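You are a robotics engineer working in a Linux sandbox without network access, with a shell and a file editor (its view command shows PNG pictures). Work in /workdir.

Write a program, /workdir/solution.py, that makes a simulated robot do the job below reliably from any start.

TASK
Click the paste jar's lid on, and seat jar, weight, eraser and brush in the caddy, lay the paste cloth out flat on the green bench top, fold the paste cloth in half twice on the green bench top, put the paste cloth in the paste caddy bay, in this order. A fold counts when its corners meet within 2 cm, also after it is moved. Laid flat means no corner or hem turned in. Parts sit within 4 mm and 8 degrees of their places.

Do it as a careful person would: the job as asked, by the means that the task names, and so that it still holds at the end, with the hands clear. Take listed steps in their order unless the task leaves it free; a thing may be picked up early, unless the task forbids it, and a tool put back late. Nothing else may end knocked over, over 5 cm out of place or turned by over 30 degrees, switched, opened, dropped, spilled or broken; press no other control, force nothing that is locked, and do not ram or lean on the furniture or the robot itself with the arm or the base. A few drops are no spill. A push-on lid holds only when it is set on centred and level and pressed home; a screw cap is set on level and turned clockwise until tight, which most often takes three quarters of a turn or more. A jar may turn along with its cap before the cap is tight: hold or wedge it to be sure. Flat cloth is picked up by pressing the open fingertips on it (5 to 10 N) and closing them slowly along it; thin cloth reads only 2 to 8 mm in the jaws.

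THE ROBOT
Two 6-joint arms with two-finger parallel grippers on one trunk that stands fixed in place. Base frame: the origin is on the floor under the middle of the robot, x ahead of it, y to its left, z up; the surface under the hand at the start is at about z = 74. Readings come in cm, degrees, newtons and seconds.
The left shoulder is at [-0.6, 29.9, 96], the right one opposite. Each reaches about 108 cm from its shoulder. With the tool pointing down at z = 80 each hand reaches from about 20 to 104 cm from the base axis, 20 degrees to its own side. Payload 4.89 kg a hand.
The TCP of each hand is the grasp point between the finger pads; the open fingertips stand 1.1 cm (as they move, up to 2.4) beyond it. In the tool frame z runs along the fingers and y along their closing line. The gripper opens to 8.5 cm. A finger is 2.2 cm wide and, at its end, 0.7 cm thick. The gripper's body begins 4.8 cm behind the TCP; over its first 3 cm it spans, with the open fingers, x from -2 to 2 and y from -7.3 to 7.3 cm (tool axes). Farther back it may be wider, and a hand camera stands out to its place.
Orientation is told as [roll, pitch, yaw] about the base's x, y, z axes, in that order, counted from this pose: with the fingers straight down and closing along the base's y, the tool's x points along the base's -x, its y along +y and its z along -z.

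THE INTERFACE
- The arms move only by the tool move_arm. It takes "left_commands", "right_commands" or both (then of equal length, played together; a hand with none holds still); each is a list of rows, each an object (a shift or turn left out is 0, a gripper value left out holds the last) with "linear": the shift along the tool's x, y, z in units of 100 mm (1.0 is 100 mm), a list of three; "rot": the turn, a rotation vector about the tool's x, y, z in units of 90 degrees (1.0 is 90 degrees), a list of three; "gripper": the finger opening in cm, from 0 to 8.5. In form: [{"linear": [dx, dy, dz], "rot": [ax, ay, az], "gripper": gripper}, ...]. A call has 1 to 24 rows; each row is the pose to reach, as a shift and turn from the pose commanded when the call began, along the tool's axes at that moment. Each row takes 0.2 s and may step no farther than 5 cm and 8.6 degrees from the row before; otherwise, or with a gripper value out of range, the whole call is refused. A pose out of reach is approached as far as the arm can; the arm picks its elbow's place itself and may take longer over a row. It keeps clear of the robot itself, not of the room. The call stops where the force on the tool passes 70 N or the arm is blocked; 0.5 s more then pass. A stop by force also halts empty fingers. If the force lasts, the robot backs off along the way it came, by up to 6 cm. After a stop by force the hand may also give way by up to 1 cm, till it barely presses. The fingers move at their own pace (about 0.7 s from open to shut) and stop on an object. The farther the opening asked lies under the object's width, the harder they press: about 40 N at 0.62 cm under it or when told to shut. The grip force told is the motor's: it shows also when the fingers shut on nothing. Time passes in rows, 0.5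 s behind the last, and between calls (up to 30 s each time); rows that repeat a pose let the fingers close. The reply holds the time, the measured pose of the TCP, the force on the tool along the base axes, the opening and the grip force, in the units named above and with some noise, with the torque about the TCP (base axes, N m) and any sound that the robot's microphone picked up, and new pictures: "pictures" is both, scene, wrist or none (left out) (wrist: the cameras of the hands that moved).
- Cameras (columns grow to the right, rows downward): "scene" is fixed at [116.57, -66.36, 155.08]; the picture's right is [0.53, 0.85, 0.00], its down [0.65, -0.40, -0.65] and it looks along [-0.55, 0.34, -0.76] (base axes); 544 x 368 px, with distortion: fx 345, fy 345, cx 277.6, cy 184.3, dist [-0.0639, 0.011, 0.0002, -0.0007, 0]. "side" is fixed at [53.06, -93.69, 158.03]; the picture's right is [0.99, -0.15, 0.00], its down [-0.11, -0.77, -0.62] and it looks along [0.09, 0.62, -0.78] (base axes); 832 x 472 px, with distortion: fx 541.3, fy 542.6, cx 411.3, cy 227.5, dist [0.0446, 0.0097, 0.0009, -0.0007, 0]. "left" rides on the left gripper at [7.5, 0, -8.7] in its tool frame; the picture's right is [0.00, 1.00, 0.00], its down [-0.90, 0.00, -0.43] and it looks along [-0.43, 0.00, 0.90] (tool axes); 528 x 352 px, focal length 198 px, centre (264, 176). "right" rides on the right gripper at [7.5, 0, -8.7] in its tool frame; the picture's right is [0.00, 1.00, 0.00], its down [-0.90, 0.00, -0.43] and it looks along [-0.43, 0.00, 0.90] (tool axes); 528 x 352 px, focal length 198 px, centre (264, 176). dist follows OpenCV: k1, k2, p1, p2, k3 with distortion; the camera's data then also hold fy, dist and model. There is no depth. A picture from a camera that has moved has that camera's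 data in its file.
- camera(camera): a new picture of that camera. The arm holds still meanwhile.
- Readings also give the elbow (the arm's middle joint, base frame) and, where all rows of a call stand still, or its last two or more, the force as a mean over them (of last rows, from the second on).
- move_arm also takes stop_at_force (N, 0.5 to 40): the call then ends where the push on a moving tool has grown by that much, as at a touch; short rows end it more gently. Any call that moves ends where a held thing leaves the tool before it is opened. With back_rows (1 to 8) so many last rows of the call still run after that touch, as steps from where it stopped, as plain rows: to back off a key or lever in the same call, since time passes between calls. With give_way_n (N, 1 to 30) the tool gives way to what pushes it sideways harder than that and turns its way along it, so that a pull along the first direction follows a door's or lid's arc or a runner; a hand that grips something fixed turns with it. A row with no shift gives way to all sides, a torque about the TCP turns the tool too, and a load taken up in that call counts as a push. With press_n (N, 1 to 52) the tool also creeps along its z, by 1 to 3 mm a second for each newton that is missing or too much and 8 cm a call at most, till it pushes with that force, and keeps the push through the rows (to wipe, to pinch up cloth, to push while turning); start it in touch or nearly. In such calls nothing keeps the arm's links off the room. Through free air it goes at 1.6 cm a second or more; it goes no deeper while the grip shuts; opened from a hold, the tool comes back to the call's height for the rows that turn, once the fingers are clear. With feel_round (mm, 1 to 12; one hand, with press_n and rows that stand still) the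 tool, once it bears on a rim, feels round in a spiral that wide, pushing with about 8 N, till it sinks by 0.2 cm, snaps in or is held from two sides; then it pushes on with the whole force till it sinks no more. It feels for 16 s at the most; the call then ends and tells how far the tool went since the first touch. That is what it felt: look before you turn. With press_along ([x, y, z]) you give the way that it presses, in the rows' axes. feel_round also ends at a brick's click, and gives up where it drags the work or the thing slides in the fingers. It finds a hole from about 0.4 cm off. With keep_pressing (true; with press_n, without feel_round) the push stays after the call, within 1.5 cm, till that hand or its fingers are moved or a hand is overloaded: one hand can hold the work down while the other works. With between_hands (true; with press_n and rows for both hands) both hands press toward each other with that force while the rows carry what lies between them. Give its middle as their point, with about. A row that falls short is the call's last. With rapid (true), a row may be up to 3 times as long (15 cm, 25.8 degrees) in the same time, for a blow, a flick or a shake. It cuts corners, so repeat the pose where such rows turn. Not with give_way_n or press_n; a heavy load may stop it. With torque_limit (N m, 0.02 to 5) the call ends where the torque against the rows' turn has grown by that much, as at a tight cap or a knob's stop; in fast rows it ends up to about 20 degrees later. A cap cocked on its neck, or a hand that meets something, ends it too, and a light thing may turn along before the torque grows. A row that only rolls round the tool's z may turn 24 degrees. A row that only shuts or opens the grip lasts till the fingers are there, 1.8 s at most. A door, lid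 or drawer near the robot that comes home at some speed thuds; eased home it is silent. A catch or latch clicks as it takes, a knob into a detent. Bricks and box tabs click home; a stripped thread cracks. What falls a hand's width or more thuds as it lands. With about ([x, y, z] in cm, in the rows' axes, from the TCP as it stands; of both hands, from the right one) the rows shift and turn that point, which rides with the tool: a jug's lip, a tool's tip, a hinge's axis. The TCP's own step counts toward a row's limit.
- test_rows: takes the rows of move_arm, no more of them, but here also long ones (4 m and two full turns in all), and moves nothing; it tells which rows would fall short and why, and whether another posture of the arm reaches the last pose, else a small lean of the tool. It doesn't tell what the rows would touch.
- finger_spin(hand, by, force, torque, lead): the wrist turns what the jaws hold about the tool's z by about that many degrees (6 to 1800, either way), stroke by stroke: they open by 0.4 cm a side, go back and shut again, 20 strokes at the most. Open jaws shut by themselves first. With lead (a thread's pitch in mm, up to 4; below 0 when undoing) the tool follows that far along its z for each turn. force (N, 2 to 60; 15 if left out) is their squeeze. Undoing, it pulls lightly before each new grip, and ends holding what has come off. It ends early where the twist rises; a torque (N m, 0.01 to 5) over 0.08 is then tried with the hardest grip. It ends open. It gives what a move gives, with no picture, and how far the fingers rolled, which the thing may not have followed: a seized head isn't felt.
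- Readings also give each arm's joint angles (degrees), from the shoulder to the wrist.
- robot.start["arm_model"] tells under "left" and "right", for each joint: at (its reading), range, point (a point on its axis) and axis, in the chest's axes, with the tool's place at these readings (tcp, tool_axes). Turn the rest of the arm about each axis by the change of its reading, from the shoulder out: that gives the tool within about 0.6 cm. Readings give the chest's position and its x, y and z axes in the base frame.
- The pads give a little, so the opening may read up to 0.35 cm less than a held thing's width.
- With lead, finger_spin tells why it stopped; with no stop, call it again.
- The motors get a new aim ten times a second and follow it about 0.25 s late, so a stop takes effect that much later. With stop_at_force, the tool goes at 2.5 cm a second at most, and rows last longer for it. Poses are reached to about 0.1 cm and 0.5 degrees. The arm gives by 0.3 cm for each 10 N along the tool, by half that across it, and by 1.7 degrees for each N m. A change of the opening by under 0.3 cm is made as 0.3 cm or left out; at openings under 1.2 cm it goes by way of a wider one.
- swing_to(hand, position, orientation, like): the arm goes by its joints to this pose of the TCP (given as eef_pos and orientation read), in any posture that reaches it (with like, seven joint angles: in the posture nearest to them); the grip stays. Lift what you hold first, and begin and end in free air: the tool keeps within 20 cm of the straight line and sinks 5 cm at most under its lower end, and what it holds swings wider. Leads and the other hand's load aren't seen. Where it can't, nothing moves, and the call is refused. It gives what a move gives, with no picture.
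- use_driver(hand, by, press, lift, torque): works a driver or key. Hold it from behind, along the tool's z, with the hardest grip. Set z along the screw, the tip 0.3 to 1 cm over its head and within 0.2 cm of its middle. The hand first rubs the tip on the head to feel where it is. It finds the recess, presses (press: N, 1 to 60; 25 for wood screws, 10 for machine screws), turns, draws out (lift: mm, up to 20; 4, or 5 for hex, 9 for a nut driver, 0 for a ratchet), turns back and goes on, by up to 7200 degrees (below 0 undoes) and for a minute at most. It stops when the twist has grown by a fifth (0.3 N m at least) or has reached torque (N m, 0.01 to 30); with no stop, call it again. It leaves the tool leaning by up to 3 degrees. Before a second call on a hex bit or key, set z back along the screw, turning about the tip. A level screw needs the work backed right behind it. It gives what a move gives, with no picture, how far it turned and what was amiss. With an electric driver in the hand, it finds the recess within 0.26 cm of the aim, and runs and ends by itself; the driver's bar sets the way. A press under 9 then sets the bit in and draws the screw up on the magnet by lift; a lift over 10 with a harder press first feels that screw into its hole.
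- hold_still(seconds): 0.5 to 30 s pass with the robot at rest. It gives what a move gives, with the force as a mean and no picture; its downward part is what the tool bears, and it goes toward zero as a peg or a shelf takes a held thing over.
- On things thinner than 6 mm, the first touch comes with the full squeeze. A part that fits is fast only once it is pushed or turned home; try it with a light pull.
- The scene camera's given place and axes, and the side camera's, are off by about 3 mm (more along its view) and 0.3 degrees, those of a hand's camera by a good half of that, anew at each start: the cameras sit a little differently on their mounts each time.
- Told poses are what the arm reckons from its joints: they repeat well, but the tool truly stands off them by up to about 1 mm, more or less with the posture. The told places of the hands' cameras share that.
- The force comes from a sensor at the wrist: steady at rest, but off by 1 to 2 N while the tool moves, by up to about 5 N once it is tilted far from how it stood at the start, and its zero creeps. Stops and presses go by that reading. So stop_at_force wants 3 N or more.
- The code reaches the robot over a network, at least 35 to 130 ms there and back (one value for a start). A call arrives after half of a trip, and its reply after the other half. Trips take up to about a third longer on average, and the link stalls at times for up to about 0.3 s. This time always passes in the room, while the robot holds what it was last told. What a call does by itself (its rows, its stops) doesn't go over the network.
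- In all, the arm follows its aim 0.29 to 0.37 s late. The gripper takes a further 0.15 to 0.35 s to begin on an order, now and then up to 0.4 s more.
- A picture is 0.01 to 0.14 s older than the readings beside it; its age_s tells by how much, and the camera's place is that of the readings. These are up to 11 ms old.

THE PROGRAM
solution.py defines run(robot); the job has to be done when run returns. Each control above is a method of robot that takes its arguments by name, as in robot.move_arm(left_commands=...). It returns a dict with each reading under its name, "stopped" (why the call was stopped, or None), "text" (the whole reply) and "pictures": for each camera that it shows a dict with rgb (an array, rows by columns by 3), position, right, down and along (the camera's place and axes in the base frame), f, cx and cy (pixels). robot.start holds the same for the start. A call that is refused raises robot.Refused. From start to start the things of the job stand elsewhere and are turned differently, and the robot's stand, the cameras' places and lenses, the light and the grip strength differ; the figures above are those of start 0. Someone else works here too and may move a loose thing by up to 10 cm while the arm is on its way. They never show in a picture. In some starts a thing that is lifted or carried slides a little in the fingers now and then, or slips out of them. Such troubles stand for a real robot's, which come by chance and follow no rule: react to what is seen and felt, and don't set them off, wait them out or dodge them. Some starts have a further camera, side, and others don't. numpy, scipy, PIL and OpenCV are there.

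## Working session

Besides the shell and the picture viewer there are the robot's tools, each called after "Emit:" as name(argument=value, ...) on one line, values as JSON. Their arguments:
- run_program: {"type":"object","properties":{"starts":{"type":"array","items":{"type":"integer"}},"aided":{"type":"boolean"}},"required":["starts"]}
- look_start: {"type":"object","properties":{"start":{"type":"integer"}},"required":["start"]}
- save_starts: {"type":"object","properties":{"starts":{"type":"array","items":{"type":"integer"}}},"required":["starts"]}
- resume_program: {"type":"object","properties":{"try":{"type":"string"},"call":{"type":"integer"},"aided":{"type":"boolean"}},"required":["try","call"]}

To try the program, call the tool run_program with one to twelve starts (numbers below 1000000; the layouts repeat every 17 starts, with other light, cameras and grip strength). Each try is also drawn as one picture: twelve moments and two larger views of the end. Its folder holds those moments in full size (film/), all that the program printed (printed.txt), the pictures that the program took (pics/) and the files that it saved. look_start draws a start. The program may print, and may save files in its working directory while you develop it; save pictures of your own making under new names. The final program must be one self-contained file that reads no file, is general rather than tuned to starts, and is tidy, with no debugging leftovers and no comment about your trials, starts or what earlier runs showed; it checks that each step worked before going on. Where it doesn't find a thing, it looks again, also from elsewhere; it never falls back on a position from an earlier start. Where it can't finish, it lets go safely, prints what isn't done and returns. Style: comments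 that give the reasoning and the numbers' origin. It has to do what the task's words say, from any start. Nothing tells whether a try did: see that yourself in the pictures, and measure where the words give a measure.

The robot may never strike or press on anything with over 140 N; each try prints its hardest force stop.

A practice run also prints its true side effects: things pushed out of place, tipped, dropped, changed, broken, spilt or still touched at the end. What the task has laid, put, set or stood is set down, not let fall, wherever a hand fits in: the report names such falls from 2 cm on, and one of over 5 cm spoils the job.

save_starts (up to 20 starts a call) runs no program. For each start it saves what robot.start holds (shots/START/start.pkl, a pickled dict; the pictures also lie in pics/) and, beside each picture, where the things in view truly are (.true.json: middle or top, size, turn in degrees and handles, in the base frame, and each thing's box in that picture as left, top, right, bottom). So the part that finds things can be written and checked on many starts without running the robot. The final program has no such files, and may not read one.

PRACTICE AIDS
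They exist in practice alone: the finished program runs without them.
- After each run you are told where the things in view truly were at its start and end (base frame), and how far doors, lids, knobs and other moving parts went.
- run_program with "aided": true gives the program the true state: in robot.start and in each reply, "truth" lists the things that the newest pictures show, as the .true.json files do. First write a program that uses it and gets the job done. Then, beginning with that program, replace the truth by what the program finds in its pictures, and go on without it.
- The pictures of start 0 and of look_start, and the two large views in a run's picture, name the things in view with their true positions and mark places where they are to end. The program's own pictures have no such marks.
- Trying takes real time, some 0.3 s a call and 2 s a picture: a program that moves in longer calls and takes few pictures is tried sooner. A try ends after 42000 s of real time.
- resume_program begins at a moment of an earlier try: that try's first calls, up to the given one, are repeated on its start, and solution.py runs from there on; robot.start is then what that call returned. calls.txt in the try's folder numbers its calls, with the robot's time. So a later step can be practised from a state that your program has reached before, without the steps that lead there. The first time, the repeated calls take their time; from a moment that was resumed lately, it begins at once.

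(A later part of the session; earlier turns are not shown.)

```bash
cd /workdir; cat dev/src/a_geom.py dev/src/b_rig.py
```

```text
import itertools
from dataclasses import dataclass, replace
from typing import Callable

import cv2
import numpy as np
from scipy import ndimage
from scipy.optimize import least_squares
from scipy.spatial.transform import Rotation
from scipy.stats import siegelslopes

# ---------------------------------------------------------------- geometry

DOWN = np.diag([-1.0, 1.0, -1.0])   # tool axes at orientation [0, 0, 0], from the interface


def wrap(a, period=360):
    return (a + period / 2) % period - period / 2


def bearing(v):
    return float(np.degrees(np.arctan2(v[1], v[0])))


def unit(a):
    return np.array([np.cos(np.radians(a)), np.sin(np.radians(a))])


def norm(v):
    return float(np.linalg.norm(v))


def at(xy, z):
    return np.array([xy[0], xy[1], z], float)


def spin(a):
    return Rotation.from_euler("z", a, degrees=True).as_matrix()


def turned(xy, a):
    return np.asarray(xy, float) @ spin(a)[:2, :2].T


def tool(yaw, lean=(0.0, 0.0)):
    """Tool axes. The jaws close along yaw + 90 and the camera sits at yaw + 180; lean is a
    level vector, in degrees, that tells where the fingers point off the vertical."""
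    tip = Rotation.from_rotvec([lean[1], -lean[0], 0.0], degrees=True).as_matrix()
    return tip @ spin(yaw) @ DOWN


def yaw_and_lean(axes):
    z = axes[:, 2]
    off = norm(z[:2])
    lean = z[:2] / max(off, 1e-9) * np.degrees(np.arctan2(off, -z[2]))
    upright = (tool(0, lean) @ DOWN).T @ axes
    return bearing(-upright[:, 0]), lean


def tip_length(opening):
    """How far the fingertips stand beyond the TCP: the jaws swing on links (felt on the bench)."""
    return float(np.interp(opening, [0, 3, 5, 7, 8.5], [2.4, 2.35, 2.15, 1.7, 1.1]))


def slanted(tip, aim, roll, slant=60):
    """The pose with shut fingertips at tip, pointing along the bearing aim. At a roll of 90 or
    -90 the jaws close in an upright plane, and at 60 degrees one finger gets under a hem."""
    axes = tool(aim + roll, slant * unit(aim))
    return tip - tip_length(0) * axes[:, 2], axes




# ---------------------------------------------------------------- the arms

OTHER = {"left": "right", "right": "left"}


class Trouble(Exception):
    """A step that could not be done; the message says which."""


class Rig:
    """The robot, commanded by absolute poses (TCP, tool axes) in a frame of the caller's choice."""

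    # Lengths from robot.start["arm_model"]: TCP to wrist, the wrist's two offsets, and the
    # 81.7 cm of upper arm plus forearm, less a margin that keeps the elbow from locking.
    HAND, SIDE_OFFSET, WRIST_OFFSET, SPAN = 24.2, 13.4, 10.0, 80.3
    # The caddy stands at the bench's window end, and the window's handles stand out at the
    # height of a wrist. 16 cm left of the bay, a joint 12 cm thick is still 5 cm short of them.
    WINDOW = 16

    def __init__(self, robot):
        self.robot = robot
        self.last = dict(robot.start)
        self.origin, self.axes = np.zeros(3), np.eye(3)
        self.camera_errors = {}
        self.snapped = False

    def reframe(self, origin, turn):
        """Shifts and turns the frame that all poses and pictures are told in."""
        self.origin, self.axes = self.origin + self.axes @ at(origin, 0), self.axes @ spin(turn)

    def local(self, point):
        return (np.asarray(point, float) - self.origin) @ self.axes

    def shoulder(self, hand):
        in_chest = np.array(self.robot.start["arm_model"][hand]["point"][0])
        return self.local(self.robot.start["chest position"] + in_chest @ self.robot.start["chest axes"])

    def pose(self, hand):
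        turn = Rotation.from_euler("xyz", self.last[hand + "_orientation"], degrees=True)
        return self.local(self.last[hand + "_eef_pos"]), self.axes.T @ turn.as_matrix() @ DOWN

    def width(self, hand):
        return self.last[hand + "_grip_width"]

    def load(self, hand):
        """Force (N) and torque (N cm) on the tool."""
        return np.array([self.last[hand + "_contact_force"], 100 * np.array(self.last[hand + "_torque"])]) @ self.axes

    def call(self, control, **arguments):
        try:
            reply = getattr(self.robot, control)(**arguments)
        except self.robot.Refused as refusal:
            raise Trouble(f"a move was refused ({refusal})") from refusal
        self.last.update(reply)
        self.snapped |= "snap" in reply["text"]
        return reply

    # -- reach

    def heading(self, hand, point, axes=DOWN):
        """Bearing of the arm's plane, which passes the wrist on the outer side."""
        wrist = point - self.HAND * axes[:, 2] - self.shoulder(hand)
        aside = np.degrees(np.arcsin(min(1.0, self.SIDE_OFFSET / norm(wrist[:2]))))
        return bearing(wrist) + (aside if hand == "left" else -aside)

    def wrist(self, hand, point, axes):
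        """The three wrist joints, from the hand toward the forearm."""
        left = at(unit(self.heading(hand, point, axes) + 90), 0)
        link = np.cross(axes[:, 2], left)
        last = point - self.HAND * axes[:, 2]
        middle = last - self.WRIST_OFFSET * link / norm(link)
        return last, middle, middle + self.SIDE_OFFSET * left * (1 if hand == "left" else -1)

    def stretch(self, hand, point, axes):
        """The distance that upper arm and forearm must span for this pose."""
        return norm(self.wrist(hand, point, axes)[2] - self.shoulder(hand))

    def window_excess(self, hand, point, axes):
        return max(0, max(joint[1] for joint in self.wrist(hand, point, axes)) - self.WINDOW)

    def roll(self, hand, point, axes):
        """The last joint's angle; it stops at 175 degrees either way."""
        return wrap(yaw_and_lean(axes)[0] - self.heading(hand, point, axes))

    def nearer(self, place):
        return min(OTHER, key=lambda hand: norm(self.shoulder(hand)[:2] - place[:2]))

    def gap(self, poses):
        """The least distance between the middle lines of the two hands and wrists."""
        lines = []
        for hand, (point, axes) in poses.items():
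            joints = [point + axes @ [4, 0, -8.7], point - 4.8 * axes[:, 2], *self.wrist(hand, point, axes)]
            lines.append(np.concatenate([np.linspace(a, b, 8) for a, b in zip(joints, joints[1:])]))
        return np.linalg.norm(lines[0][:, None] - lines[1], axis=-1).min()

    def outward(self, hand, point):
        return bearing(np.asarray(point)[:2] - self.shoulder(hand)[:2])

    def level_jaws(self, hand, tip, yaw, opening):
        """A pose with the fingertips at tip. It leans for reach only about the closing line, so
        that both tips stay equally low. 1.1 cm is half a finger's width."""
        way = unit(yaw) * np.sign(unit(yaw) @ unit(self.outward(hand, tip)))
        for size in range(0, 46, 2):
            axes = tool(yaw, size * way)
            point = tip - tip_length(opening) * axes[:, 2] + [0, 0, 1.1 * abs(axes[2, 0])]
            if self.stretch(hand, point, axes) < self.SPAN:
                break
        return point, axes

    def reaching(self, hand, target, yaw, lean=(0, 0), offset=(0, 0, 0)):
        """The pose that brings the point offset of the tool to target. It leans further where
        the arm would run out of reach or come near the window."""
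        lean = np.array(lean, float)
        for _ in range(25):
            axes = tool(yaw, lean)
            point = target - axes @ offset
            if self.stretch(hand, point, axes) > self.SPAN:
                lean += 2 * unit(self.outward(hand, target))
            elif self.window_excess(hand, point, axes):
                lean += [0, 2]
            else:
                break
        return point, axes

    def facing(self, hand, point, line):
        """Of the two yaws along this line, the one with the camera on the robot's side."""
        ahead = self.heading(hand, at(point, 80))
        return ahead + wrap(line - ahead, 180)

    # -- motion

    def _yaw_change(self, hand, start, end):
        """The way round that doesn't pass the last joint's stop."""
        return self.roll(hand, *end) - self.roll(hand, *start) + wrap(self.heading(hand, *end) - self.heading(hand, *start))

    def _leg(self, hand, start, end, count):
        """Poses from start to end. A turn on the way may swing the wrist out of reach, though
        both ends are within it; the way is then bent toward the shoulder."""
        (yaw, lean), (_, end_lean) = yaw_and_lean(start[1]), yaw_and_lean(end[1])
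        swing = self._yaw_change(hand, start, end)
        beyond = max(0.7, self.stretch(hand, *start) - self.SPAN, self.stretch(hand, *end) - self.SPAN)
        return [self.within_reach(hand, start[0] + s * (end[0] - start[0]), tool(yaw + s * swing, lean + s * (end_lean - lean)), beyond)
                for s in np.arange(1, count) / count] + [end]

    def _sample(self, paths, step, turn):
        """Cuts the hands' ways into equally many poses, about step and turn apart at the most."""
        poses = {hand: [self.pose(hand)] for hand in paths}
        for goals in zip(*paths.values()):
            legs, count = {}, 1
            for hand, (point, axes) in zip(paths, goals):
                start = poses[hand][-1]
                legs[hand] = start, (np.asarray(point, float), start[1] if axes is None else axes)
                tip = norm(yaw_and_lean(legs[hand][1][1])[1] - yaw_and_lean(start[1])[1])
                way = [start[0]] + [point for point, _ in self._leg(hand, *legs[hand], 8)]
                far = 8 * np.linalg.norm(np.diff(way, axis=0), axis=1).max()
                count = max(count, int(np.ceil(max(far / step, (abs(self._yaw_change(hand, *legs[hand])) + tip) / turn))))
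            for hand in paths:
                poses[hand] += self._leg(hand, *legs[hand], count)
        return {hand: way[1:] for hand, way in poses.items()}

    def _rows(self, hand, poses, grip=None):
        here, frame = self.pose(hand)
        return [{"linear": ((point - here) @ frame / 10).tolist(),
                 "rot": (Rotation.from_matrix(frame.T @ axes).as_rotvec(degrees=True) / 90).tolist(),
                 **({} if grip is None else {"gripper": float(grip)})} for point, axes in poses]

    def can(self, paths):
        """Whether the robot finds these paths within its joints' range and clear of itself."""
        rows = {hand + "_commands": self._rows(hand, poses) for hand, poses in self._sample(paths, 100, 50).items()}
        verdict = self.robot.test_rows(**rows)["text"]
        self.why = verdict  #D
        return "fall short" not in verdict

    def move(self, paths, step=4.2, turn=7.5, grip=None, **options):
        """Moves each hand of paths through its list of (point, axes or None to keep them). A call
        ends after a quarter turn, as rotation vectors beyond that make steps seem longer."""
        poses = self._sample(paths, step, turn)
        while all(poses.values()):
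            rows = {hand: self._rows(hand, way[:24], grip) for hand, way in poses.items()}
            count = min(next((k for k, row in enumerate(own) if norm(row["rot"]) > 1), 24) for own in rows.values())
            reply = self.call("move_arm", **{hand + "_commands": own[:count] for hand, own in rows.items()}, **options)
            if reply["stopped"]:
                if "stop_at_force" in options:
                    break
                raise Trouble(reply["stopped"].split(";")[0])
            for hand, way in poses.items():
                if "short by" in reply["text"] and norm(self.pose(hand)[0] - way[:count][-1][0]) > 1:
                    raise Trouble(f"the {hand} hand could not get where it was needed")
                del way[:count]
        return reply

    def go(self, hand, *path, **options):
        return self.move({hand: path}, **options)

    def shift(self, hand, by, **options):
        return self.go(hand, (self.pose(hand)[0] + by, None), **options)

    def grip(self, hands, opening, **options):
        """Two rows that stand still, so that the fingers arrive."""
        for hand in [hands] if isinstance(hands, str) else hands:
            options[hand + "_commands"] = [{"gripper": float(opening)}] * 2
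        return self.call("move_arm", **options)

    def press(self, hand, force, rows=3, grip=None, **options):
        """Presses straight down, however the tool leans."""
        options[hand + "_commands"] = [{} if grip is None else {"gripper": grip}] * rows
        return self.call("move_arm", press_n=force, press_along=(-self.pose(hand)[1][2]).tolist(), **options)

    def travel(self, hand, point, axes, clear, **options):
        """Goes up to the height clear, across, and down to the pose."""
        here, now = self.pose(hand)
        path = [self.within_reach(hand, at(here, clear), now)] if here[2] < clear - 0.5 else []
        if point[2] < clear - 0.5:
            path.append(self.within_reach(hand, at(point, clear), axes))
        return self.go(hand, *path, (point, axes), **options)

    def within_reach(self, hand, point, axes, beyond=0):
        """The pose, drawn toward the shoulder as far as need be."""
        point = np.array(point, float)
        while self.stretch(hand, point, axes) > self.SPAN + beyond:
            point[:2] -= 0.1 * unit(self.outward(hand, point))
        return point, axes

    def rise(self, hands, by, **options):
        """Up, and back toward the shoulder where the arm would run out of reach."""
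        return self.move({hand: [self.within_reach(hand, self.pose(hand)[0] + [0, 0, by], self.pose(hand)[1])]
                          for hand in ([hands] if isinstance(hands, str) else hands)}, **options)

    def park(self, hand):
        """Drawn back and 26 cm up, 25 degrees to the hand's own side of the work."""
        away = self.outward(hand, (12, -50)) + (25 if hand == "left" else -25)
        point = at(self.shoulder(hand)[:2] + 40 * unit(away), 100)
        if norm(point - self.pose(hand)[0]) > 2:
            self.travel(hand, point, tool(self.heading(hand, point)), 92)

    # -- pictures

    def look(self, hand, target, distance, axes=None, grip=8.5):
        """A picture with the target in the middle of what the fingers leave clear. That is 0.15
        off the tool's z as seen from the camera, which the interface has at [7.5, 0, -8.7]."""
        yaw, lean = (self.outward(hand, target), (0, 0)) if axes is None else yaw_and_lean(axes)
        point, axes = self.reaching(hand, target, yaw, lean, [7.5 - 0.15 * distance, 0, distance - 8.7])
        self.travel(hand, point, axes, 87, grip=grip)
        return self.picture(hand)

    def picture(self, camera):
        """The exposure lags behind a move, so a picture with burnt-out parts is taken once more."""
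        shot = dict(self.call("camera", camera=camera)["pictures"][camera])
        if np.mean(shot["rgb"].min(-1) > 215) > 0.03:
            shot = dict(self.call("camera", camera=camera)["pictures"][camera])
        shot["position"] = self.local(shot["position"])
        for axis in ("right", "down", "along"):
            shot[axis] = np.asarray(shot[axis]) @ self.axes
        return remounted(shot, self.camera_errors.get(camera, np.zeros(6)))
```

```bash
cd /workdir; sed -n 1,280p dev/src/e_cloth.py
```

```text
# ---------------------------------------------------------------- the cloth

SIDE = 25.0         # the cloth's edge, measured
OVERHANG = 1.8      # enough for the pads; from about 2.2 cm on a hem droops
INSET = 2.0         # from the bench's edge to a hem that is to lie well on the top
MARGIN = 1.5        # from a corner to the middle of the 2.2 cm wide finger
TUG = 0.15          # how far, on balance, the fingers take a hem along as they are drawn out
THICKER_THAN_ONE, THICKER_THAN_TWO = 0.215, 0.305   # in the jaws, one layer reads 0.16, two 0.25, four 0.38
ROLLS = {"right": 90, "left": -90}      # these put each hand's camera on its outer side


def straight_side(outline, outward, within=30, rounded=0.7):
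    """The ends, anticlockwise, of the longest straight side that faces about this bearing. Its
    corners may be rounded off by so much."""
    def rim(facing, depth=0.7):
        out = outline @ unit(facing)
        return outline[out > out.max() - depth]

    facing = max(np.arange(outward - within, outward + within + 0.1), key=lambda a: len(rim(a)) - np.std(rim(a) @ unit(a)))
    out, along = turned(rim(facing), -facing).T
    ends = np.percentile(rim(facing, rounded) @ unit(facing + 90), [0, 100])
    return turned(np.stack([np.polyval(np.polyfit(along, out, 1), ends), ends], -1), facing)


def length(side):
    return norm(side[1] - side[0])


def centre_of(outline):
    moments = cv2.moments(np.float32(outline))
    return np.array([moments["m10"], moments["m01"]]) / moments["m00"]


def best_side(outline):
    """The side to hang a cloth from: a long one, as it is likely to be a hem, but none longer than
    a hem can be. One of the full length is best, as nothing can be turned in at its ends. A
    quarter turn to bring it to the front counts as much as 2 cm less length."""
    def merit(side):
        long, turn = length(side), wrap(bearing(side[1] - side[0]) + 90)
        return min(long, SIDE - 1) + 2 * (long > SIDE - 0.7) - 15 * (long > SIDE + 2) - abs(turn) / 45

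    return max((straight_side(outline, facing, 22) for facing in range(0, 360, 45)), key=merit)


def lacking(outline):
    """How far the outline stays, at the worst, inside the flat cloth's square that fits it best."""
    points = np.float32(outline)
    centre, _, angle = cv2.minAreaRect(points)
    corners = [centre + turned([SIDE / 2, SIDE / 2], angle + a) for a in range(0, 360, 90)]
    rim = [a + s * (b - a) for a, b in zip(corners, np.roll(corners, 1, 0)) for s in np.arange(0, 1, 0.1)]
    return -min(cv2.pointPolygonTest(points, tuple(p), True) for p in rim)


def extent(outline):
    """The shorter and the longer side of the smallest oblong around an outline."""
    return np.sort(cv2.minAreaRect(np.float32(outline))[1])


def at_edge(y, aim):
    """Where the fingertips go to take an overhang at y: the pads' nearer corner just short of
    the bench, their middle at the cloth's height."""
    return at([-1.1 * abs(unit(aim)[1]), y + unit(aim)[1]], BENCH + 0.3)


class ClothWork:
    """Flattening, folding and stowing. A hem is slid out over the bench's front edge and taken
    with one finger under it and one on top: unlike a pinch, that leaves no ridge and keeps the
    layers as they lie."""

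    def __init__(self, rig, hand, caddy):
        self.rig, self.caddy = rig, caddy
        self.hand = hand                # for all that needs only one
        self.y = caddy[1] - 20.7 - 2 - SIDE / 2     # the work's middle: the spread cloth clears the caddy by 2 cm
        self.tray = self.tray_home = None
        self.place = np.array([caddy[0], self.y])   # where the cloth is expected
        self.aims, self.tips = {}, {}   # of the hands that hold a hem, as they took it
        self.widest = self.idle = 0     # the share of the cloth that came open, and the tries since

    # -- seeing

    def outline(self, around, distance=36, height=0.2, boxed=False):
        """The cloth's outline, from a picture taken over it and mapped at the height of its rim.
        It is sought along the bench if it isn't where it is expected."""
        self.rig.park(OTHER[self.hand])
        for place in np.array([around, (14, -35), (32, -35), (14, -65), (14, -5), (32, -5)], float):
            for _ in range(3):
                shot = self.rig.look(self.hand, at(place, BENCH), distance, tool(0))
                plan = Plan(shot, (max(-6, place[0] - 24), place[1] - 30), place + [20, 30], BENCH + height)
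                mask = cloth_mask(plan, boxed)
                if mask.sum() < 50 * plan.scale ** 2:
                    break
                outline = plan.outline(mask)
                middle = (outline.min(0) + outline.max(0)) / 2
                if norm(middle - place) < 6:
                    return outline
                place = middle.clip((5, -80), (45, 5))
        raise Trouble("the cloth was not found")

    def lower_corner(self, hand):
        """The corner of the lying half as seen past the fingers that hold the other half, and
        whether it is clear of their slanting outline in the picture. Blur takes 0.15 cm off it."""
        outward = np.array([-1, 1 if hand == "left" else -1])
        expected = np.array([4.5, self.y + outward[1] * SIDE / 2])
        shot = self.rig.picture(hand)
        plan = Plan(shot, expected - [6, 7], expected + [8, 7], BENCH + 0.2)
        mask = cloth_mask(plan)
        if not mask.any():
            return expected * np.nan, False
        outline = plan.outline(mask)
        corner = outline[np.argmax(outline @ outward)] + 0.15 * outward
        column, row = project(shot, at(corner, BENCH + 0.2))
        return corner, row < 186 + 0.62 * abs(column - shot["cx"])

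    # -- the tray

    def shift_tray(self, to_x, cloth):
        """Takes the tray by its front wall, as far from the cloth as can be, and slides it."""
        rig, hand = self.rig, self.hand
        spots = [self.tray[:2] + turned([-9.85, y], self.tray[3]) for y in (7.5, 0, -7.5)]
        spot = max(spots, key=lambda spot: min(5, -cv2.pointPolygonTest(np.float32(cloth), tuple(spot), True)))
        shift = np.array([to_x - self.tray[0], 0, 0])
        ahead = np.maximum(shift, 0)    # the lean has to do for the far end of the way
        point, axes = rig.level_jaws(hand, at(spot, BENCH + 2.6) + ahead, rig.facing(hand, spot, self.tray[3] + 90), 2.5)
        rig.travel(hand, point - ahead, axes, 84, grip=2.5)
        rig.shift(hand, [0, 0, -1.7], step=1, stop_at_force=6)
        rig.grip(hand, 0)
        rig.st(hand,'tray')  #D
        if 0.1 < rig.width(hand) < 0.8:
            rig.shift(hand, shift, step=2)
        rig.grip(hand, 2.5)
        rig.rise(hand, 7)

    def measure_tray(self, near):
        for distance, yaw in ((36, 0), (30, 40), (30, -40)):
            shot = self.rig.look(self.hand, at(near, BENCH), distance, tool(yaw))
            pose, share = fit(shot, TRAY, np.array([*near[:2], BENCH, 0]), 8, 12, rows=1000)
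            self.rig.err('tray',pose,share)  #D
            if share > 0.35:
                self.tray = pose
                return
        raise Trouble("the tray was not found")

    def move_tray(self, to_x, cloth):
        for _ in range(4):
            if abs(self.tray[0] - to_x) < 1:
                return
            self.shift_tray(to_x, cloth)
            self.measure_tray([(self.tray[0] + to_x) / 2, self.tray[1]])
        raise Trouble("the tray does not move")

    def make_room(self):
        """The spread cloth needs 28.5 cm from the edge, so the tray is pushed back for the while."""
        self.rig.tag='tray'  #D
        cloth = self.outline(self.place, 36, 0.6, boxed=True)
        self.measure_tray(self.place if self.tray is None else self.tray)
        if self.tray_home is None:
            self.tray_home = self.tray
        self.move_tray(39.7, cloth)
        self.place = self.tray[:2]

    def return_tray(self):
        if self.tray_home is not None:
            self.rig.park(OTHER[self.hand])
            self.measure_tray(self.tray)
            self.move_tray(self.tray_home[0], self.caddy[None, :2])

    # -- opening the heap

    def pinches(self, outline):
        """Places and closing lines for a pinch, the best first: 4 cm in from what looks like a
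        corner, else in the heap's middle. The jaws must not come down on or astride a wall."""
        walls = np.concatenate([placed(TRAY, self.tray), placed(BAY_WALL, self.caddy)])[:, :2]
        corners = sorted(corners_of(outline), key=lambda corner: corner[0] + 0.02 * corner[1][0])
        options = [(point + 4 * unit(diagonal - 18), diagonal - 18) for _, point, diagonal in corners]
        options += [(centre_of(outline), line_of) for line_of in (90, 45, 0)]
        return [(place, line_of) for place, line_of in options if place[0] > 3 and self.pincher(place, line_of) and
                (np.abs(turned(walls - place, -line_of)) - [3.3, 1.2]).max(1).min() > 0]

    def pincher(self, place, line_of):
        """The hand, yaw and pose that suit a pinch best, if any can also do the drag after it."""
        rig, options = self.rig, []
        for hand in OTHER:
            for yaw in (line_of + 90, line_of - 90):
                pose = rig.level_jaws(hand, at(place, BENCH + 3), yaw, 5)
                hung = rig.reaching(hand, at([-7, self.y], 112), yaw - line_of - 40)
                rolls = abs(rig.roll(hand, *pose)), abs(rig.roll(hand, *hung))
                lean = norm(yaw_and_lean(pose[1])[1])
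                if max(rolls) < 168 and rig.stretch(hand, *pose) < rig.SPAN:
                    options.append((lean + 0.03 * sum(rolls), (hand, yaw, pose)))
        return min(options, key=lambda option: option[0], default=(0, None))[1]

    def pinch(self, hand, pose):
        """Presses the tips, 5 cm apart, on the cloth and shuts them. Tells whether they hold."""
        rig = self.rig
        rig.park(OTHER[hand])
        rig.travel(hand, *pose, 85, grip=5)
        rig.shift(hand, [0, 0, -3.5], step=1, stop_at_force=4)
        rig.press(hand, 8, 2, grip=0)
        rig.rise(hand, 3)
        rig.st(hand,'pinch')  #D
        if rig.width(hand) < 0.1:
            rig.grip(hand, 5)
            return False
        return True

    def drag(self, outline, choice):
        """Hangs the cloth from a corner, out beyond the edge, and draws it up over the edge, which
        combs it open. It hangs 40 degrees askew so that one hem after the other is drawn straight."""
        rig, pinches = self.rig, self.pinches(outline)
        if not pinches:
            raise Trouble("there is no place to pinch the cloth")
        place, line_of = pinches[choice % len(pinches)]
        hand, yaw, pose = self.pincher(place, line_of)
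        if not self.pinch(hand, pose):
            return False
        askew, y = yaw - line_of - 40, self.y - 1
        rig.go(hand, rig.reaching(hand, at(place, 95), yaw), rig.reaching(hand, at(place - [6, 0], 112), yaw),
               rig.reaching(hand, at([-7, y], 112), askew))
        rig.go(hand, *[rig.reaching(hand, at([x, y], BENCH + up), askew) for x, up in ((-7, 5), (2, 4), (24, 3.8))], step=3)
        rig.grip(hand, 3)
        rig.rise(hand, 5)
        return True

    # -- sliding

    def slide(self, place, line_of, to, turn=0):
        """Presses the open fingertips on the cloth, along a line through place, and leads it. The
        wrist gives way at first, so that both tips bear though the cloth is thicker under one. It
        follows their turn by 95 percent. In a wide turn it swings out over the edge, to keep its
        far corners off what stands behind."""
        rig, hand, turn = self.rig, self.hand, turn / 0.95
        via = (place + to) / 2
        via[0] -= np.clip(via[0] - 5.5, 0, 7 * unit(turn)[1] ** 4)
        yaw = rig.facing(hand, place, line_of + 90 + turn / 2) - turn / 2
        rig.travel(hand, at(place, BENCH + 4), tool(yaw), BENCH + 9, grip=8.5)
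        rig.shift(hand, [0, 0, -3.8], step=1, stop_at_force=3.5)
        rig.press(hand, 14, 8, give_way_n=1)
        point, axes = rig.pose(hand)
        log('  level',(point-at(place,BENCH)).round(2),yaw_and_lean(axes)[1].round(1),'turn',round(turn))  #D
        rig.go(hand, (point + at(via - place, 0), spin(turn / 2) @ axes), (point + at(to - place, 0), spin(turn) @ axes),
               step=1.2, turn=4, press_n=6)
        rig.rise(hand, 6)

    def bring_out(self, outline, side, y, askew=0, rough=False, overhang=OVERHANG):
        """Slides a side out over the edge, and returns the outline and the side as they then lie.
        Turned askew, only one end stands out. A drooping hem looks shorter from above than it is,
        so the last slide always starts from on the bench, where the hem can be measured. A rough
        side may never lie true; in the end it will do if enough of it overhangs."""
        whole = length(side)
        for slides in range(7):
            middle, along = side.mean(0), bearing(side[1] - side[0])
            turn = wrap(askew - 90 - along)
            ready = side[:, 0].min() > 0.2 and abs(turn) < 20
            # The fingers press a little this side of the centre: cloth buckles where it is pushed.
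            lever = np.maximum(0.8 * turned(centre_of(outline) - middle, -along), [-99, 4])
            target = [(-overhang if ready else 1.5) + length(side) / 2 * abs(unit(askew)[1]), y]
            to, part = target + turned(lever, along + turn), np.clip(turn, -100, 100)
            self.slide(middle + turned(lever, along), along, to, part)
            self.rig.tag='out'  #D
            outline = self.outline(to, 28 if askew else 36)
            side = straight_side(outline, along - 90 + part, 20, 2)
            self.rig.cl('out %s %s'%(ready,side.round(1).tolist()))  #D
            if length(side) < 0.7 * whole:
                break
            ends = side[:, 0] if askew == 0 else side[:, 0].min()
            out = outline[outline[:, 0] < -1, 1]
            if ready and (np.abs(ends + overhang).max() < 0.7 or rough and slides > 2 and out.size and np.ptp(out) > 16):
                return outline, side
        raise Trouble("the cloth does not slide as it should")

    # -- holding a hem

    def bite(self, ys, rolls):
        """Shuts each hand on the overhang at its y. Empty jaws read 0."""
        rig, poses = self.rig, {}
        self.tips = {hand: at_edge(y, self.aims[hand]) for hand, y in ys.items()}
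        for hand, tip in self.tips.items():
            point, axes = poses[hand] = slanted(tip, self.aims[hand], rolls[hand])
            rig.travel(hand, point - at(4 * unit(self.aims[hand]), 0), axes, BENCH + 12, grip=6)
        rig.move({hand: [pose] for hand, pose in poses.items()}, step=2)
```

```bash
cd /workdir; sed -n 281,521p dev/src/e_cloth.py; cat dev/src/c_view.py
```

```text
        rig.grip(ys, 0)
        log('bite',[(h[0],self.aims[h],rig.load(h)[0].round().tolist(),rig.width(h)) for h in ys])  #D
        if min(rig.width(hand) for hand in ys) < 0.1:
            self.let_go(6)
            raise Trouble("the hem was missed")

    def let_go(self, opening=1.6):
        """Opens, and draws the lower finger out from under the cloth."""
        rig = self.rig
        rig.grip(self.aims, opening)
        rig.move({hand: [(rig.pose(hand)[0] + at(-back * unit(aim), up), None) for back, up in ((3.5, 0.3), (4, 6))]
                  for hand, aim in self.aims.items()}, step=1.5)

    def held_at(self, x, height, y=None, turn=0):
        """The poses that bring the middle between the two hands' fingertips to x, y and height."""
        middle = np.mean(list(self.tips.values()), 0)[:2]
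        to = np.array([x, middle[1] if y is None else y])
        return {hand: slanted(at(to + turned(tip[:2] - middle, turn), BENCH + height), self.aims[hand], ROLLS[hand])
                for hand, tip in self.tips.items()}

    def paths(self, profile, **place):
        return {hand: [self.held_at(x, height, **place)[hand] for x, height in profile] for hand in OTHER}

    def take_hem(self, outline, side, rough=False):
        """Takes a side by both ends. Where the right shoulder stands close, the hands point askew
        to keep the wrists off the robot and off each other: the least aims that do are used."""
        rig = self.rig
        outline, side = self.bring_out(outline, side, self.y, rough=rough)
        out = outline[outline[:, 0] < -0.7, 1]
        ys = {"right": out.min() + MARGIN, "left": out.max() - MARGIN}
        for margin, right in itertools.product((1.5, 0), range(0, -60, -5)):
            for left in (0.5 * right, right, right - 10):
                self.aims = {"right": right, "left": left}
                self.tips = {hand: at_edge(y, self.aims[hand]) for hand, y in ys.items()}
                way = [(-6, 12), (-8, 3), (-3.5, -margin), (0, -margin), (10, 10), (-5, 26), (-5, 15)]
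                if rig.gap(self.held_at(0, 0)) > 12.5 and rig.stretch("right", *self.held_at(-5, 10)["right"]) > 15:
                    if all(rig.can(self.paths(way, y=side[:, 1].mean() + aside)) for aside in (0, margin)):
                        self.bite(ys, ROLLS)
                        return side
                    log('  aims',margin,self.aims,rig.why[:160])  #D
        raise Trouble("the two hands cannot get at the hem")

    def take_corner(self, hand, roll, outline, side, y, askew, thickness):
        """Takes all the layers at the one end of a side that stands out when it lies askew. If the
        jaws read too little, a layer lies further in, and the corner is brought further out."""
        for overhang in (OVERHANG, OVERHANG + 0.8):
            outline, side = self.bring_out(outline, side, y, askew, overhang=overhang)
            self.rig.report('OVER %s'%side.round(1).tolist())  #D
            self.aims = {hand: bearing(side[0] - side[1]) - 90}
            self.rig.park(OTHER[hand])
            self.bite({hand: side[0, 1] - MARGIN if askew > 0 else side[1, 1] + MARGIN}, {hand: roll})
            if self.rig.width(hand) > thickness:
                return side
            self.let_go(6)
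        raise Trouble("a layer stays out of the fingers")

    # -- the steps

    def farthest(self, height):
        """How far in the two hands can take the hem at this height, up to 25 cm."""
        return next(x for x in np.arange(25, -5, -0.5)
                    if all(self.rig.stretch(hand, *pose) < self.rig.SPAN for hand, pose in self.held_at(x, height).items()))

    def relay(self, outline, side, mostly_open):
        """Hangs the cloth from one side and lays it anew. If a single layer is held, it is trailed
        down a shallow ramp toward the robot, so that the lower hem grazes the bench instead of
        rolling under; the ramp starts just over the hanging length of 23.2 cm. A cloth that hangs
        shorter would end on the floor that way, and is combed up over the edge instead."""
        rig = self.rig
        self.take_hem(outline, side, rough=True)
        if mostly_open and max(rig.width(hand) for hand in OTHER) < THICKER_THAN_ONE:
            far = self.farthest(25)
            log('far',far)  #D
            rig.move(self.paths([(1, 4), (9, 16), (far, 26)]), step=4)
            rig.move(self.paths([(far, 23.7), (far - 6, 21), (far - 10, 18.3), (far - 17, 11), (min(1, far - 22), 4), (-4, 1)]), step=1.7)
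        else:
            far = min(24, self.farthest(3.5))
            log('comb',far)  #D
            rig.move(self.paths([(2, 8), (-2, 18), (-4.5, 27), (-4.5, 14), (3, 7), (far, 3.5)]), step=3)
        self.let_go()

    def pull_in(self, outline):
        """Draws a cloth that hangs over the edge onto the bench, as far as the room allows. It is
        led by its far part, as it buckles where it is pushed."""
        far = outline[:, 0].max()
        band = outline[np.abs(outline[:, 0] - far + 4.5) < 1, 1]
        place = np.array([max(far - 4.5, 2), (band.min() + band.max()) / 2])
        self.slide(place, 90, place + [28.3 - far, self.y - centre_of(outline)[1]])

    def flatten(self):
        """Opens the cloth until its outline is the full square, well inside the bench top, and
        returns that outline. It is hung from its best side and laid anew as long as that opens it
        further. A heap, or a cloth that stays doubled, is pinched up and combed over the edge."""
        misses = pulls = 0
        for _ in range(40):
            self.rig.tag='laid'  #D
            boxed = self.place[0] > 24
            outline = self.outline(self.place, 36, 0.6 if boxed else 0.2, boxed)
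            self.place, side = centre_of(outline), best_side(outline)
            area, inside = cv2.contourArea(np.float32(outline)) / SIDE ** 2, outline[:, 0].min() > 1.1
            self.rig.cl('LAID area %.2f lack %.1f side %.1f idle %d'%(area,lacking(outline),length(side),self.idle))  #D
            if area > self.widest + 0.04:
                self.widest, self.idle = area, 0
            if inside and lacking(outline) < 1:
                self.widest = self.idle = 0
                return outline
            if pulls and not inside and outline[:, 0].max() < 27:
                pulls -= 1
                self.pull_in(outline)
            elif self.place[0] > 24 or length(side) < 17 or self.idle >= (2 if area < 0.65 else 4):
                self.widest = self.idle = pulls = 0
                if not self.drag(outline, misses // 2):
                    misses, self.idle, self.widest = misses + 1, 4, 1
                    continue
            else:
                self.idle, pulls = self.idle + 1, 3
                self.relay(outline, side, area > 0.6)
            self.place, misses = np.array([13, self.y]), 0
        raise Trouble("the cloth does not come flat")

    def lay_half(self):
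        """Lifts the held cloth clear, lets it hang before the edge and draws half of it up onto
        the bench. Returns the middle and the turn of the hem that then lies there."""
        rig, stops = self.rig, ((10, 5.3), (7.5, 4.2), (5.5, 3.4))
        for _ in range(3):
            rig.move(self.paths([(2, 8), (-2, 17), (-4.5, 26), (-4.5, 19)]), step=3.5)
            rig.move(self.paths([(7, 18), (16, 14), (17.5, 10.5), (13, 7)]), step=1.7)
            for stop in stops:
                rig.move(self.paths([stop]), step=1.7)
                rig.tag='half'  #D
                (left, left_clear), (right, right_clear) = self.lower_corner("left"), self.lower_corner("right")
                rig.cl('half %s %s %s %s'%(left.round(1),left_clear,right.round(1),right_clear))  #D
                if abs(norm(left - right) - SIDE - 0.4) < 1 and (left_clear and right_clear or stop == stops[-1]):
                    return (left + right) / 2, bearing(left - right) - 90
        raise Trouble("the lower half does not lie straight")

    def fold_under(self, outline):
        """The first fold: the held hem comes back over the lower one, so that the cloth needn't
        turn over in the fingers."""
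        rig = self.rig
        hem = self.take_hem(outline, best_side(outline))
        in_hand = np.mean(list(self.tips.values()), 0)[:2] - hem.mean(0)
        slope = wrap(bearing(hem[0] - hem[1]) - 90)
        middle, turn = self.lay_half()
        x, y = middle + in_hand + TUG * unit(np.mean(list(self.aims.values())))
        rig.move(self.paths([(x + 1.5, 2.6), (x, 1.7)], y=y, turn=turn - slope), step=1)
        rig.note('down')  #D
        self.let_go()
        rig.tag='fold1'  #D
        outline = self.outline([10, self.y], 30, 0.8)
        rig.cl('FOLD1 %s'%extent(outline).round(1))  #D
        if np.any(np.abs(extent(outline) - [SIDE / 2 + 0.6, SIDE + 1]) > [1, 1.3]):
            raise Trouble("the first fold is out of true")
        return outline

    def rolling(self, left, right):
        """A hand's way from the strip's right end over to its left. It rolls by half a turn, ahead
        of the cloth, and bows 1.2 cm inward: so the lower layer is not dragged along. The bend
        takes up 1.2 cm, so the hand goes that much farther."""
        along = (left - right) / norm(left - right)
        aim = bearing(along) - 90
        start = at_edge(right[1] + MARGIN, aim)[:2]
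        end = start + (2 * ((left + right) / 2 - start) @ along + 1.2) * along + 0.2 * unit(aim)
        return aim, [slanted(at(start + share * (end - start) + inward * unit(aim), BENCH + height), aim, roll)
                     for share, height, inward, roll in ((0, 0.3, 0, -90), (0.03, 3, 0, -80), (0.25, 7.5, 0.8, -20), (0.5, 9.5, 1.2, 50),
                                                         (0.7, 7.5, 0.9, 90), (0.87, 4.3, 0, 100), (1, 2.1, 0, 90))]

    def roller(self, askew):
        """The hand that can do the second fold, and the y at which it can."""
        for y in np.arange(self.y, -5, 4):
            right = np.array([-OVERHANG, y - SIDE / 2])
            aim, way = self.rolling(right + SIDE * unit(90 + askew), right)
            back = way[0][0] - at(6 * unit(aim), 0) - [0, 3, 0]
            for hand in sorted(OTHER, key=lambda hand: abs(self.rig.heading(hand, *way[3]))):
                self.rig.park(OTHER[hand])
                if self.rig.can({hand: [(back + [0, 0, 10], way[0][1]), (back, way[0][1]), *way]}):
                    return hand, y
                log('  strip',hand,y,self.rig.why[:200])  #D
        raise Trouble("neither hand can do the second fold")

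    def fold_over(self, outline):
        """The second fold: the two right corners are taken and rolled over onto the left ones.
        The strip lies 15 degrees askew, so that only they overhang."""
        rig, askew = self.rig, -15
        hand, y = self.roller(askew)
        side = self.take_corner(hand, -90, outline, straight_side(outline, 180, rounded=2), y, askew, THICKER_THAN_ONE)
        rig.go(hand, *self.rolling(*side)[1][1:], step=1.4)
        rig.cam(hand,'arcend'); rig.cl('arcend')  #D
        self.let_go()
        rig.tag='fold2'  #D
        outline = self.outline([9, y + 6], 26, 0.8)
        rig.report('FOLD2 %s'%extent(outline).round(1))  #D
        if extent(outline)[1] > SIDE / 2 + 2.3:
            raise Trouble("the second fold is out of true")
        return outline

    def stow(self, outline):
        """The packet is taken where its four corners lie, so that they cannot part. It hangs 16 cm
        long by its diagonal, and is trailed into the bay along that. The bay's floor is 0.8 cm
        up, and at a slant of 45 degrees the finger's links still clear its wall."""
        rig, bay = self.rig, self.caddy[:2]
        hand, side = rig.nearer(bay), straight_side(outline, 170, 35, 2)
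        self.take_corner(hand, ROLLS[hand], outline, side, side[:, 1].mean(), 15, THICKER_THAN_TWO)

        def way(origin, along, aim, steps):
            return [rig.within_reach(hand, *slanted(at(origin + far * unit(along), BENCH + height), aim, ROLLS[hand], slant), 1)
                    for far, height, slant in steps]

        aim = self.aims[hand]
        ramp = way(bay + [-4.6, 4.4], -30, 0, [(14.5, 20, 40), (14.5, 16.8, 40), (10.5, 14.7, 40), (8, 12.9, 40),
                                               (3.3, 8, 42), (0.6, 3.6, 45), (0, 2.5, 45)])
        rig.go(hand, *way(self.tips[hand][:2], aim, aim, [(1, 4, 55), (5, 12, 45), (10, 20, 40)]), step=2)
        rig.go(hand, ramp[0], step=3.5)
        rig.go(hand, *ramp[1:], step=1.5)
        rig.grip(hand, 1.4)
        rig.go(hand, *[(rig.pose(hand)[0] + [-back, 0, up], None) for back, up in ((1.5, 0.7), (3.2, 2.5), (4, 7))], step=1.5)
        self.place = bay
        rig.tag='bay'  #D
        plan = Plan(rig.look(hand, at(bay, BENCH), 30), bay - [24, 14], bay + 14, BENCH + 1.8)
        mask = cloth_mask(plan, boxed=True)
        rig.report('BAY %s'%([extent(plan.outline(mask)).round(1),(plan.outline(mask).mean(0)-bay).round(1)] if mask.any() else None))  #D
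        if not mask.any() or np.abs(plan.outline(mask).mean(0) - bay).max() > 4 or extent(plan.outline(mask))[1] > SIDE / 2 + 4:
            raise Trouble("the cloth does not lie folded in the bay")

    def put_down(self):
        """Lays whatever is still held on the bench, and takes both hands away."""
        rig = self.rig
        holding = {hand: rig.pose(hand) for hand in OTHER if 0.1 < rig.width(hand) < 1.3}
        if holding:
            middle = np.mean([point for point, _ in holding.values()], 0)
            stops = [at(middle, max(middle[2], 90)), at([15, self.y], max(middle[2], 90)), at([8, self.y], BENCH + 7)]
            rig.move({hand: [rig.within_reach(hand, point + stop - middle, axes) for stop in stops]
                      for hand, (point, axes) in holding.items()}, step=3)
        rig.grip(OTHER, 3)
        rig.rise([hand for hand in OTHER if rig.pose(hand)[0][2] < 88] or self.hand, 8)
        rig.park(OTHER[self.hand])

    def fold_and_stow(self):
        self.stow(self.fold_over(self.fold_under(self.flatten())))


# ---------------------------------------------------------------- pictures

BENCH = 74.0    # height of the bench top, from the interface


def project(shot, points):
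    """Pixel columns and rows of points, with OpenCV's lens model where the camera has one."""
    d = np.asarray(points, float) - shot["position"]
    depth = np.maximum(d @ shot["along"], 1e-3)
    x, y = d @ shot["right"] / depth, d @ shot["down"] / depth
    if shot.get("dist") is not None:
        k1, k2, p1, p2, k3 = shot["dist"]
        r = np.minimum(x * x + y * y, 4)
        gain = 1 + r * (k1 + r * (k2 + r * k3))
        x, y = (x * gain + 2 * p1 * x * y + p2 * (r + 2 * x * x),
                y * gain + 2 * p2 * x * y + p1 * (r + 2 * y * y))
    return np.stack([shot["f"] * x + shot["cx"], shot.get("fy", shot["f"]) * y + shot["cy"]], -1)


def on_level(shot, pixels, z):
    """Where the rays through these pixels of a hand's camera meet the level z."""
    x, y = np.moveaxis((pixels - np.array([shot["cx"], shot["cy"]])) / shot["f"], -1, 0)
    rays = shot["along"] + x[..., None] * shot["right"] + y[..., None] * shot["down"]
    return shot["position"][:2] + rays[..., :2] * (z - shot["position"][2]) / np.minimum(rays[..., 2:], -1e-3)


def sample(image, pixels):
    rows = np.moveaxis(pixels[..., ::-1] - 0.5, -1, 0)
    return np.stack([ndimage.map_coordinates(image[..., c], rows, float, 1, "nearest")
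                     for c in range(image.shape[2])], -1)


class Plan:
    """A picture redrawn as a map of the level plane z, within a box of the working frame."""

    def __init__(self, shot, low, high, z=BENCH, scale=5, rows=1000):
        self.low, self.scale = np.array(low, float), scale
        self.x, self.y = np.meshgrid(*[np.arange(a, b, 1 / scale) for a, b in zip(low, high)], indexing="ij")
        pixels = project(shot, np.stack([self.x, self.y, np.full_like(self.x, z)], -1))
        self.seen = np.all((pixels > 1) & (pixels < [shot["rgb"].shape[1] - 1, min(rows, len(shot["rgb"]) - 1)]), -1)
        self.rgb = sample(shot["rgb"], pixels) + 1

    def outline(self, mask):
        rings = cv2.findContours(mask.astype(np.uint8), cv2.RETR_EXTERNAL, cv2.CHAIN_APPROX_NONE)[0]
        return max(rings, key=cv2.contourArea)[:, 0, ::-1] / self.scale + self.low


def tints(rgb):
    """Redness, blueness and brightness as logarithms, so that dim and bright light look alike."""
    log = np.log(rgb)
    return log[..., 0] - log[..., 1], log[..., 2] - log[..., 1], log[..., 1]


def tints_off_bench(rgb, seen=True):
    """The tints less the bench's own, which takes out the camera's colour cast. The bench is
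    the greenest thing in view."""
    red, blue, light = tints(ndimage.gaussian_filter(rgb, (0.8, 0.8, 0)))
    seen = np.broadcast_to(seen, red.shape)
    lit = seen & (light > np.percentile(light[seen], 90) - 0.7)
    green = red + blue
    bench = lit & (red < np.percentile(red[lit & (green < np.percentile(green[lit], 60))], 10) + 0.06)
    return [t - np.median(t[bench]) for t in (red, blue, light)]


def largest(mask):
    labels, count = ndimage.label(mask)
    return ndimage.binary_fill_holes(labels == 1 + np.argmax(np.bincount(labels.ravel(), minlength=2)[1:]))


def burnt_out(plan):
    """Where red and green are both at the sensor's limit, and where blue is too. The limit falls
    off by a fifth toward a picture's rim, but the colours' ratio stays; sunlit bench is greener."""
    smooth = ndimage.gaussian_filter(plan.rgb, (1.3, 1.3, 0))
    limit = np.percentile(smooth[plan.seen], 99.5, 0)
    red, green, blue = np.moveaxis(smooth / limit, -1, 0)
    burnt = (green > 0.8) & (red < green + 0.06) & ((red > green - 0.012) | (smooth[..., 0] > 255))
    burnt &= (limit[0] > 190) & (smooth[..., 0] > 0.96 * smooth[..., 1])
    return burnt, burnt & (blue > green - 0.012) & (smooth[..., 2] > 0.93 * smooth[..., 1])


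def cloth_mask(plan, boxed=False):
    """The cloth is yellow, or burnt out in sunlight. Sure patches of cloth and of other things
    are grown until they meet at the sharpest edge between them. Beyond the bench's edge only
    light yellow is sure, as the floor may be brown or sunlit; pure white may be the tray."""
    red, blue, light = tints_off_bench(plan.rgb, plan.seen)
    yellow = (red > 0.1) & (blue < -0.2 - 1.6 * np.maximum(red - 0.27, 0)) & (light > np.where(plan.x < 0.5, -0.7, -1.4))
    burnt, white = burnt_out(plan)
    like = (yellow | burnt) & plan.seen
    core = ndimage.binary_erosion(like & (yellow | ~white & (plan.x > 0) & (not boxed)), iterations=3)
    core = ndimage.binary_fill_holes(core & largest(ndimage.binary_dilation(core, iterations=6)))
    if core.sum() < 4 * plan.scale ** 2:
        return core & False
    pale = (red > 0.1) & (light > 0) & (blue < 0.1) & (plan.x > 0)
    seeds = core + 2 * ~ndimage.binary_dilation(like | pale, iterations=3) * ~core
    seeds[ndimage.distance_transform_edt(~core) > 3.3 * plan.scale] = 2
    colours = np.clip(128 + np.stack([500 * red, 150 * blue, 100 * light], -1) - [60, 0, 0], 0, 255)
    grown = cv2.watershed(colours.astype(np.uint8), seeds.astype(np.int32))
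    return largest(ndimage.binary_opening(grown != 2) & ndimage.binary_dilation(grown == 1))


def corners_of(outline, arm=4.5):
    """Places where an outline turns like a corner of the cloth: two straight hems at a right
    angle. Each comes as (flaw, point, bearing of the diagonal), the likeliest first."""
    way = np.append(0, np.cumsum(np.linalg.norm(np.diff(outline, axis=0), axis=1)))
    ring = np.stack([np.interp(np.arange(0, way[-1], 0.25), way, c) for c in outline.T], -1)
    steps, found = np.arange(3, round(4 * arm)), []
    for k, point in enumerate(ring):
        hems = [ring.take(k + way * steps, 0, mode="wrap") for way in (1, -1)]
        fits = [np.linalg.svd(hem - hem.mean(0), full_matrices=False) for hem in hems]
        a, b = (fit[2][0] * np.sign(fit[2][0] @ (hem[-1] - hem[0])) for fit, hem in zip(fits, hems))
        angle = wrap(bearing(b) - bearing(a))
        if 55 < abs(angle) < 125:
            corner = hems[0].mean(0) + a * np.linalg.solve(np.stack([a, -b], 1), hems[1].mean(0) - hems[0].mean(0))[0]
            inside = cv2.pointPolygonTest(np.float32(ring), tuple(corner + 2 * (a + b)), False) > 0
            flaw = sum(fit[1][1] for fit in fits) + abs(abs(angle) - 90) / 25 + norm(corner - point)
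            found += [(flaw, corner, bearing(a + b))] * inside
    best = []
    for corner in sorted(found, key=lambda corner: corner[0]):
        best += [corner] * all(norm(corner[1] - other[1]) > 3 for other in best)
    return best
```

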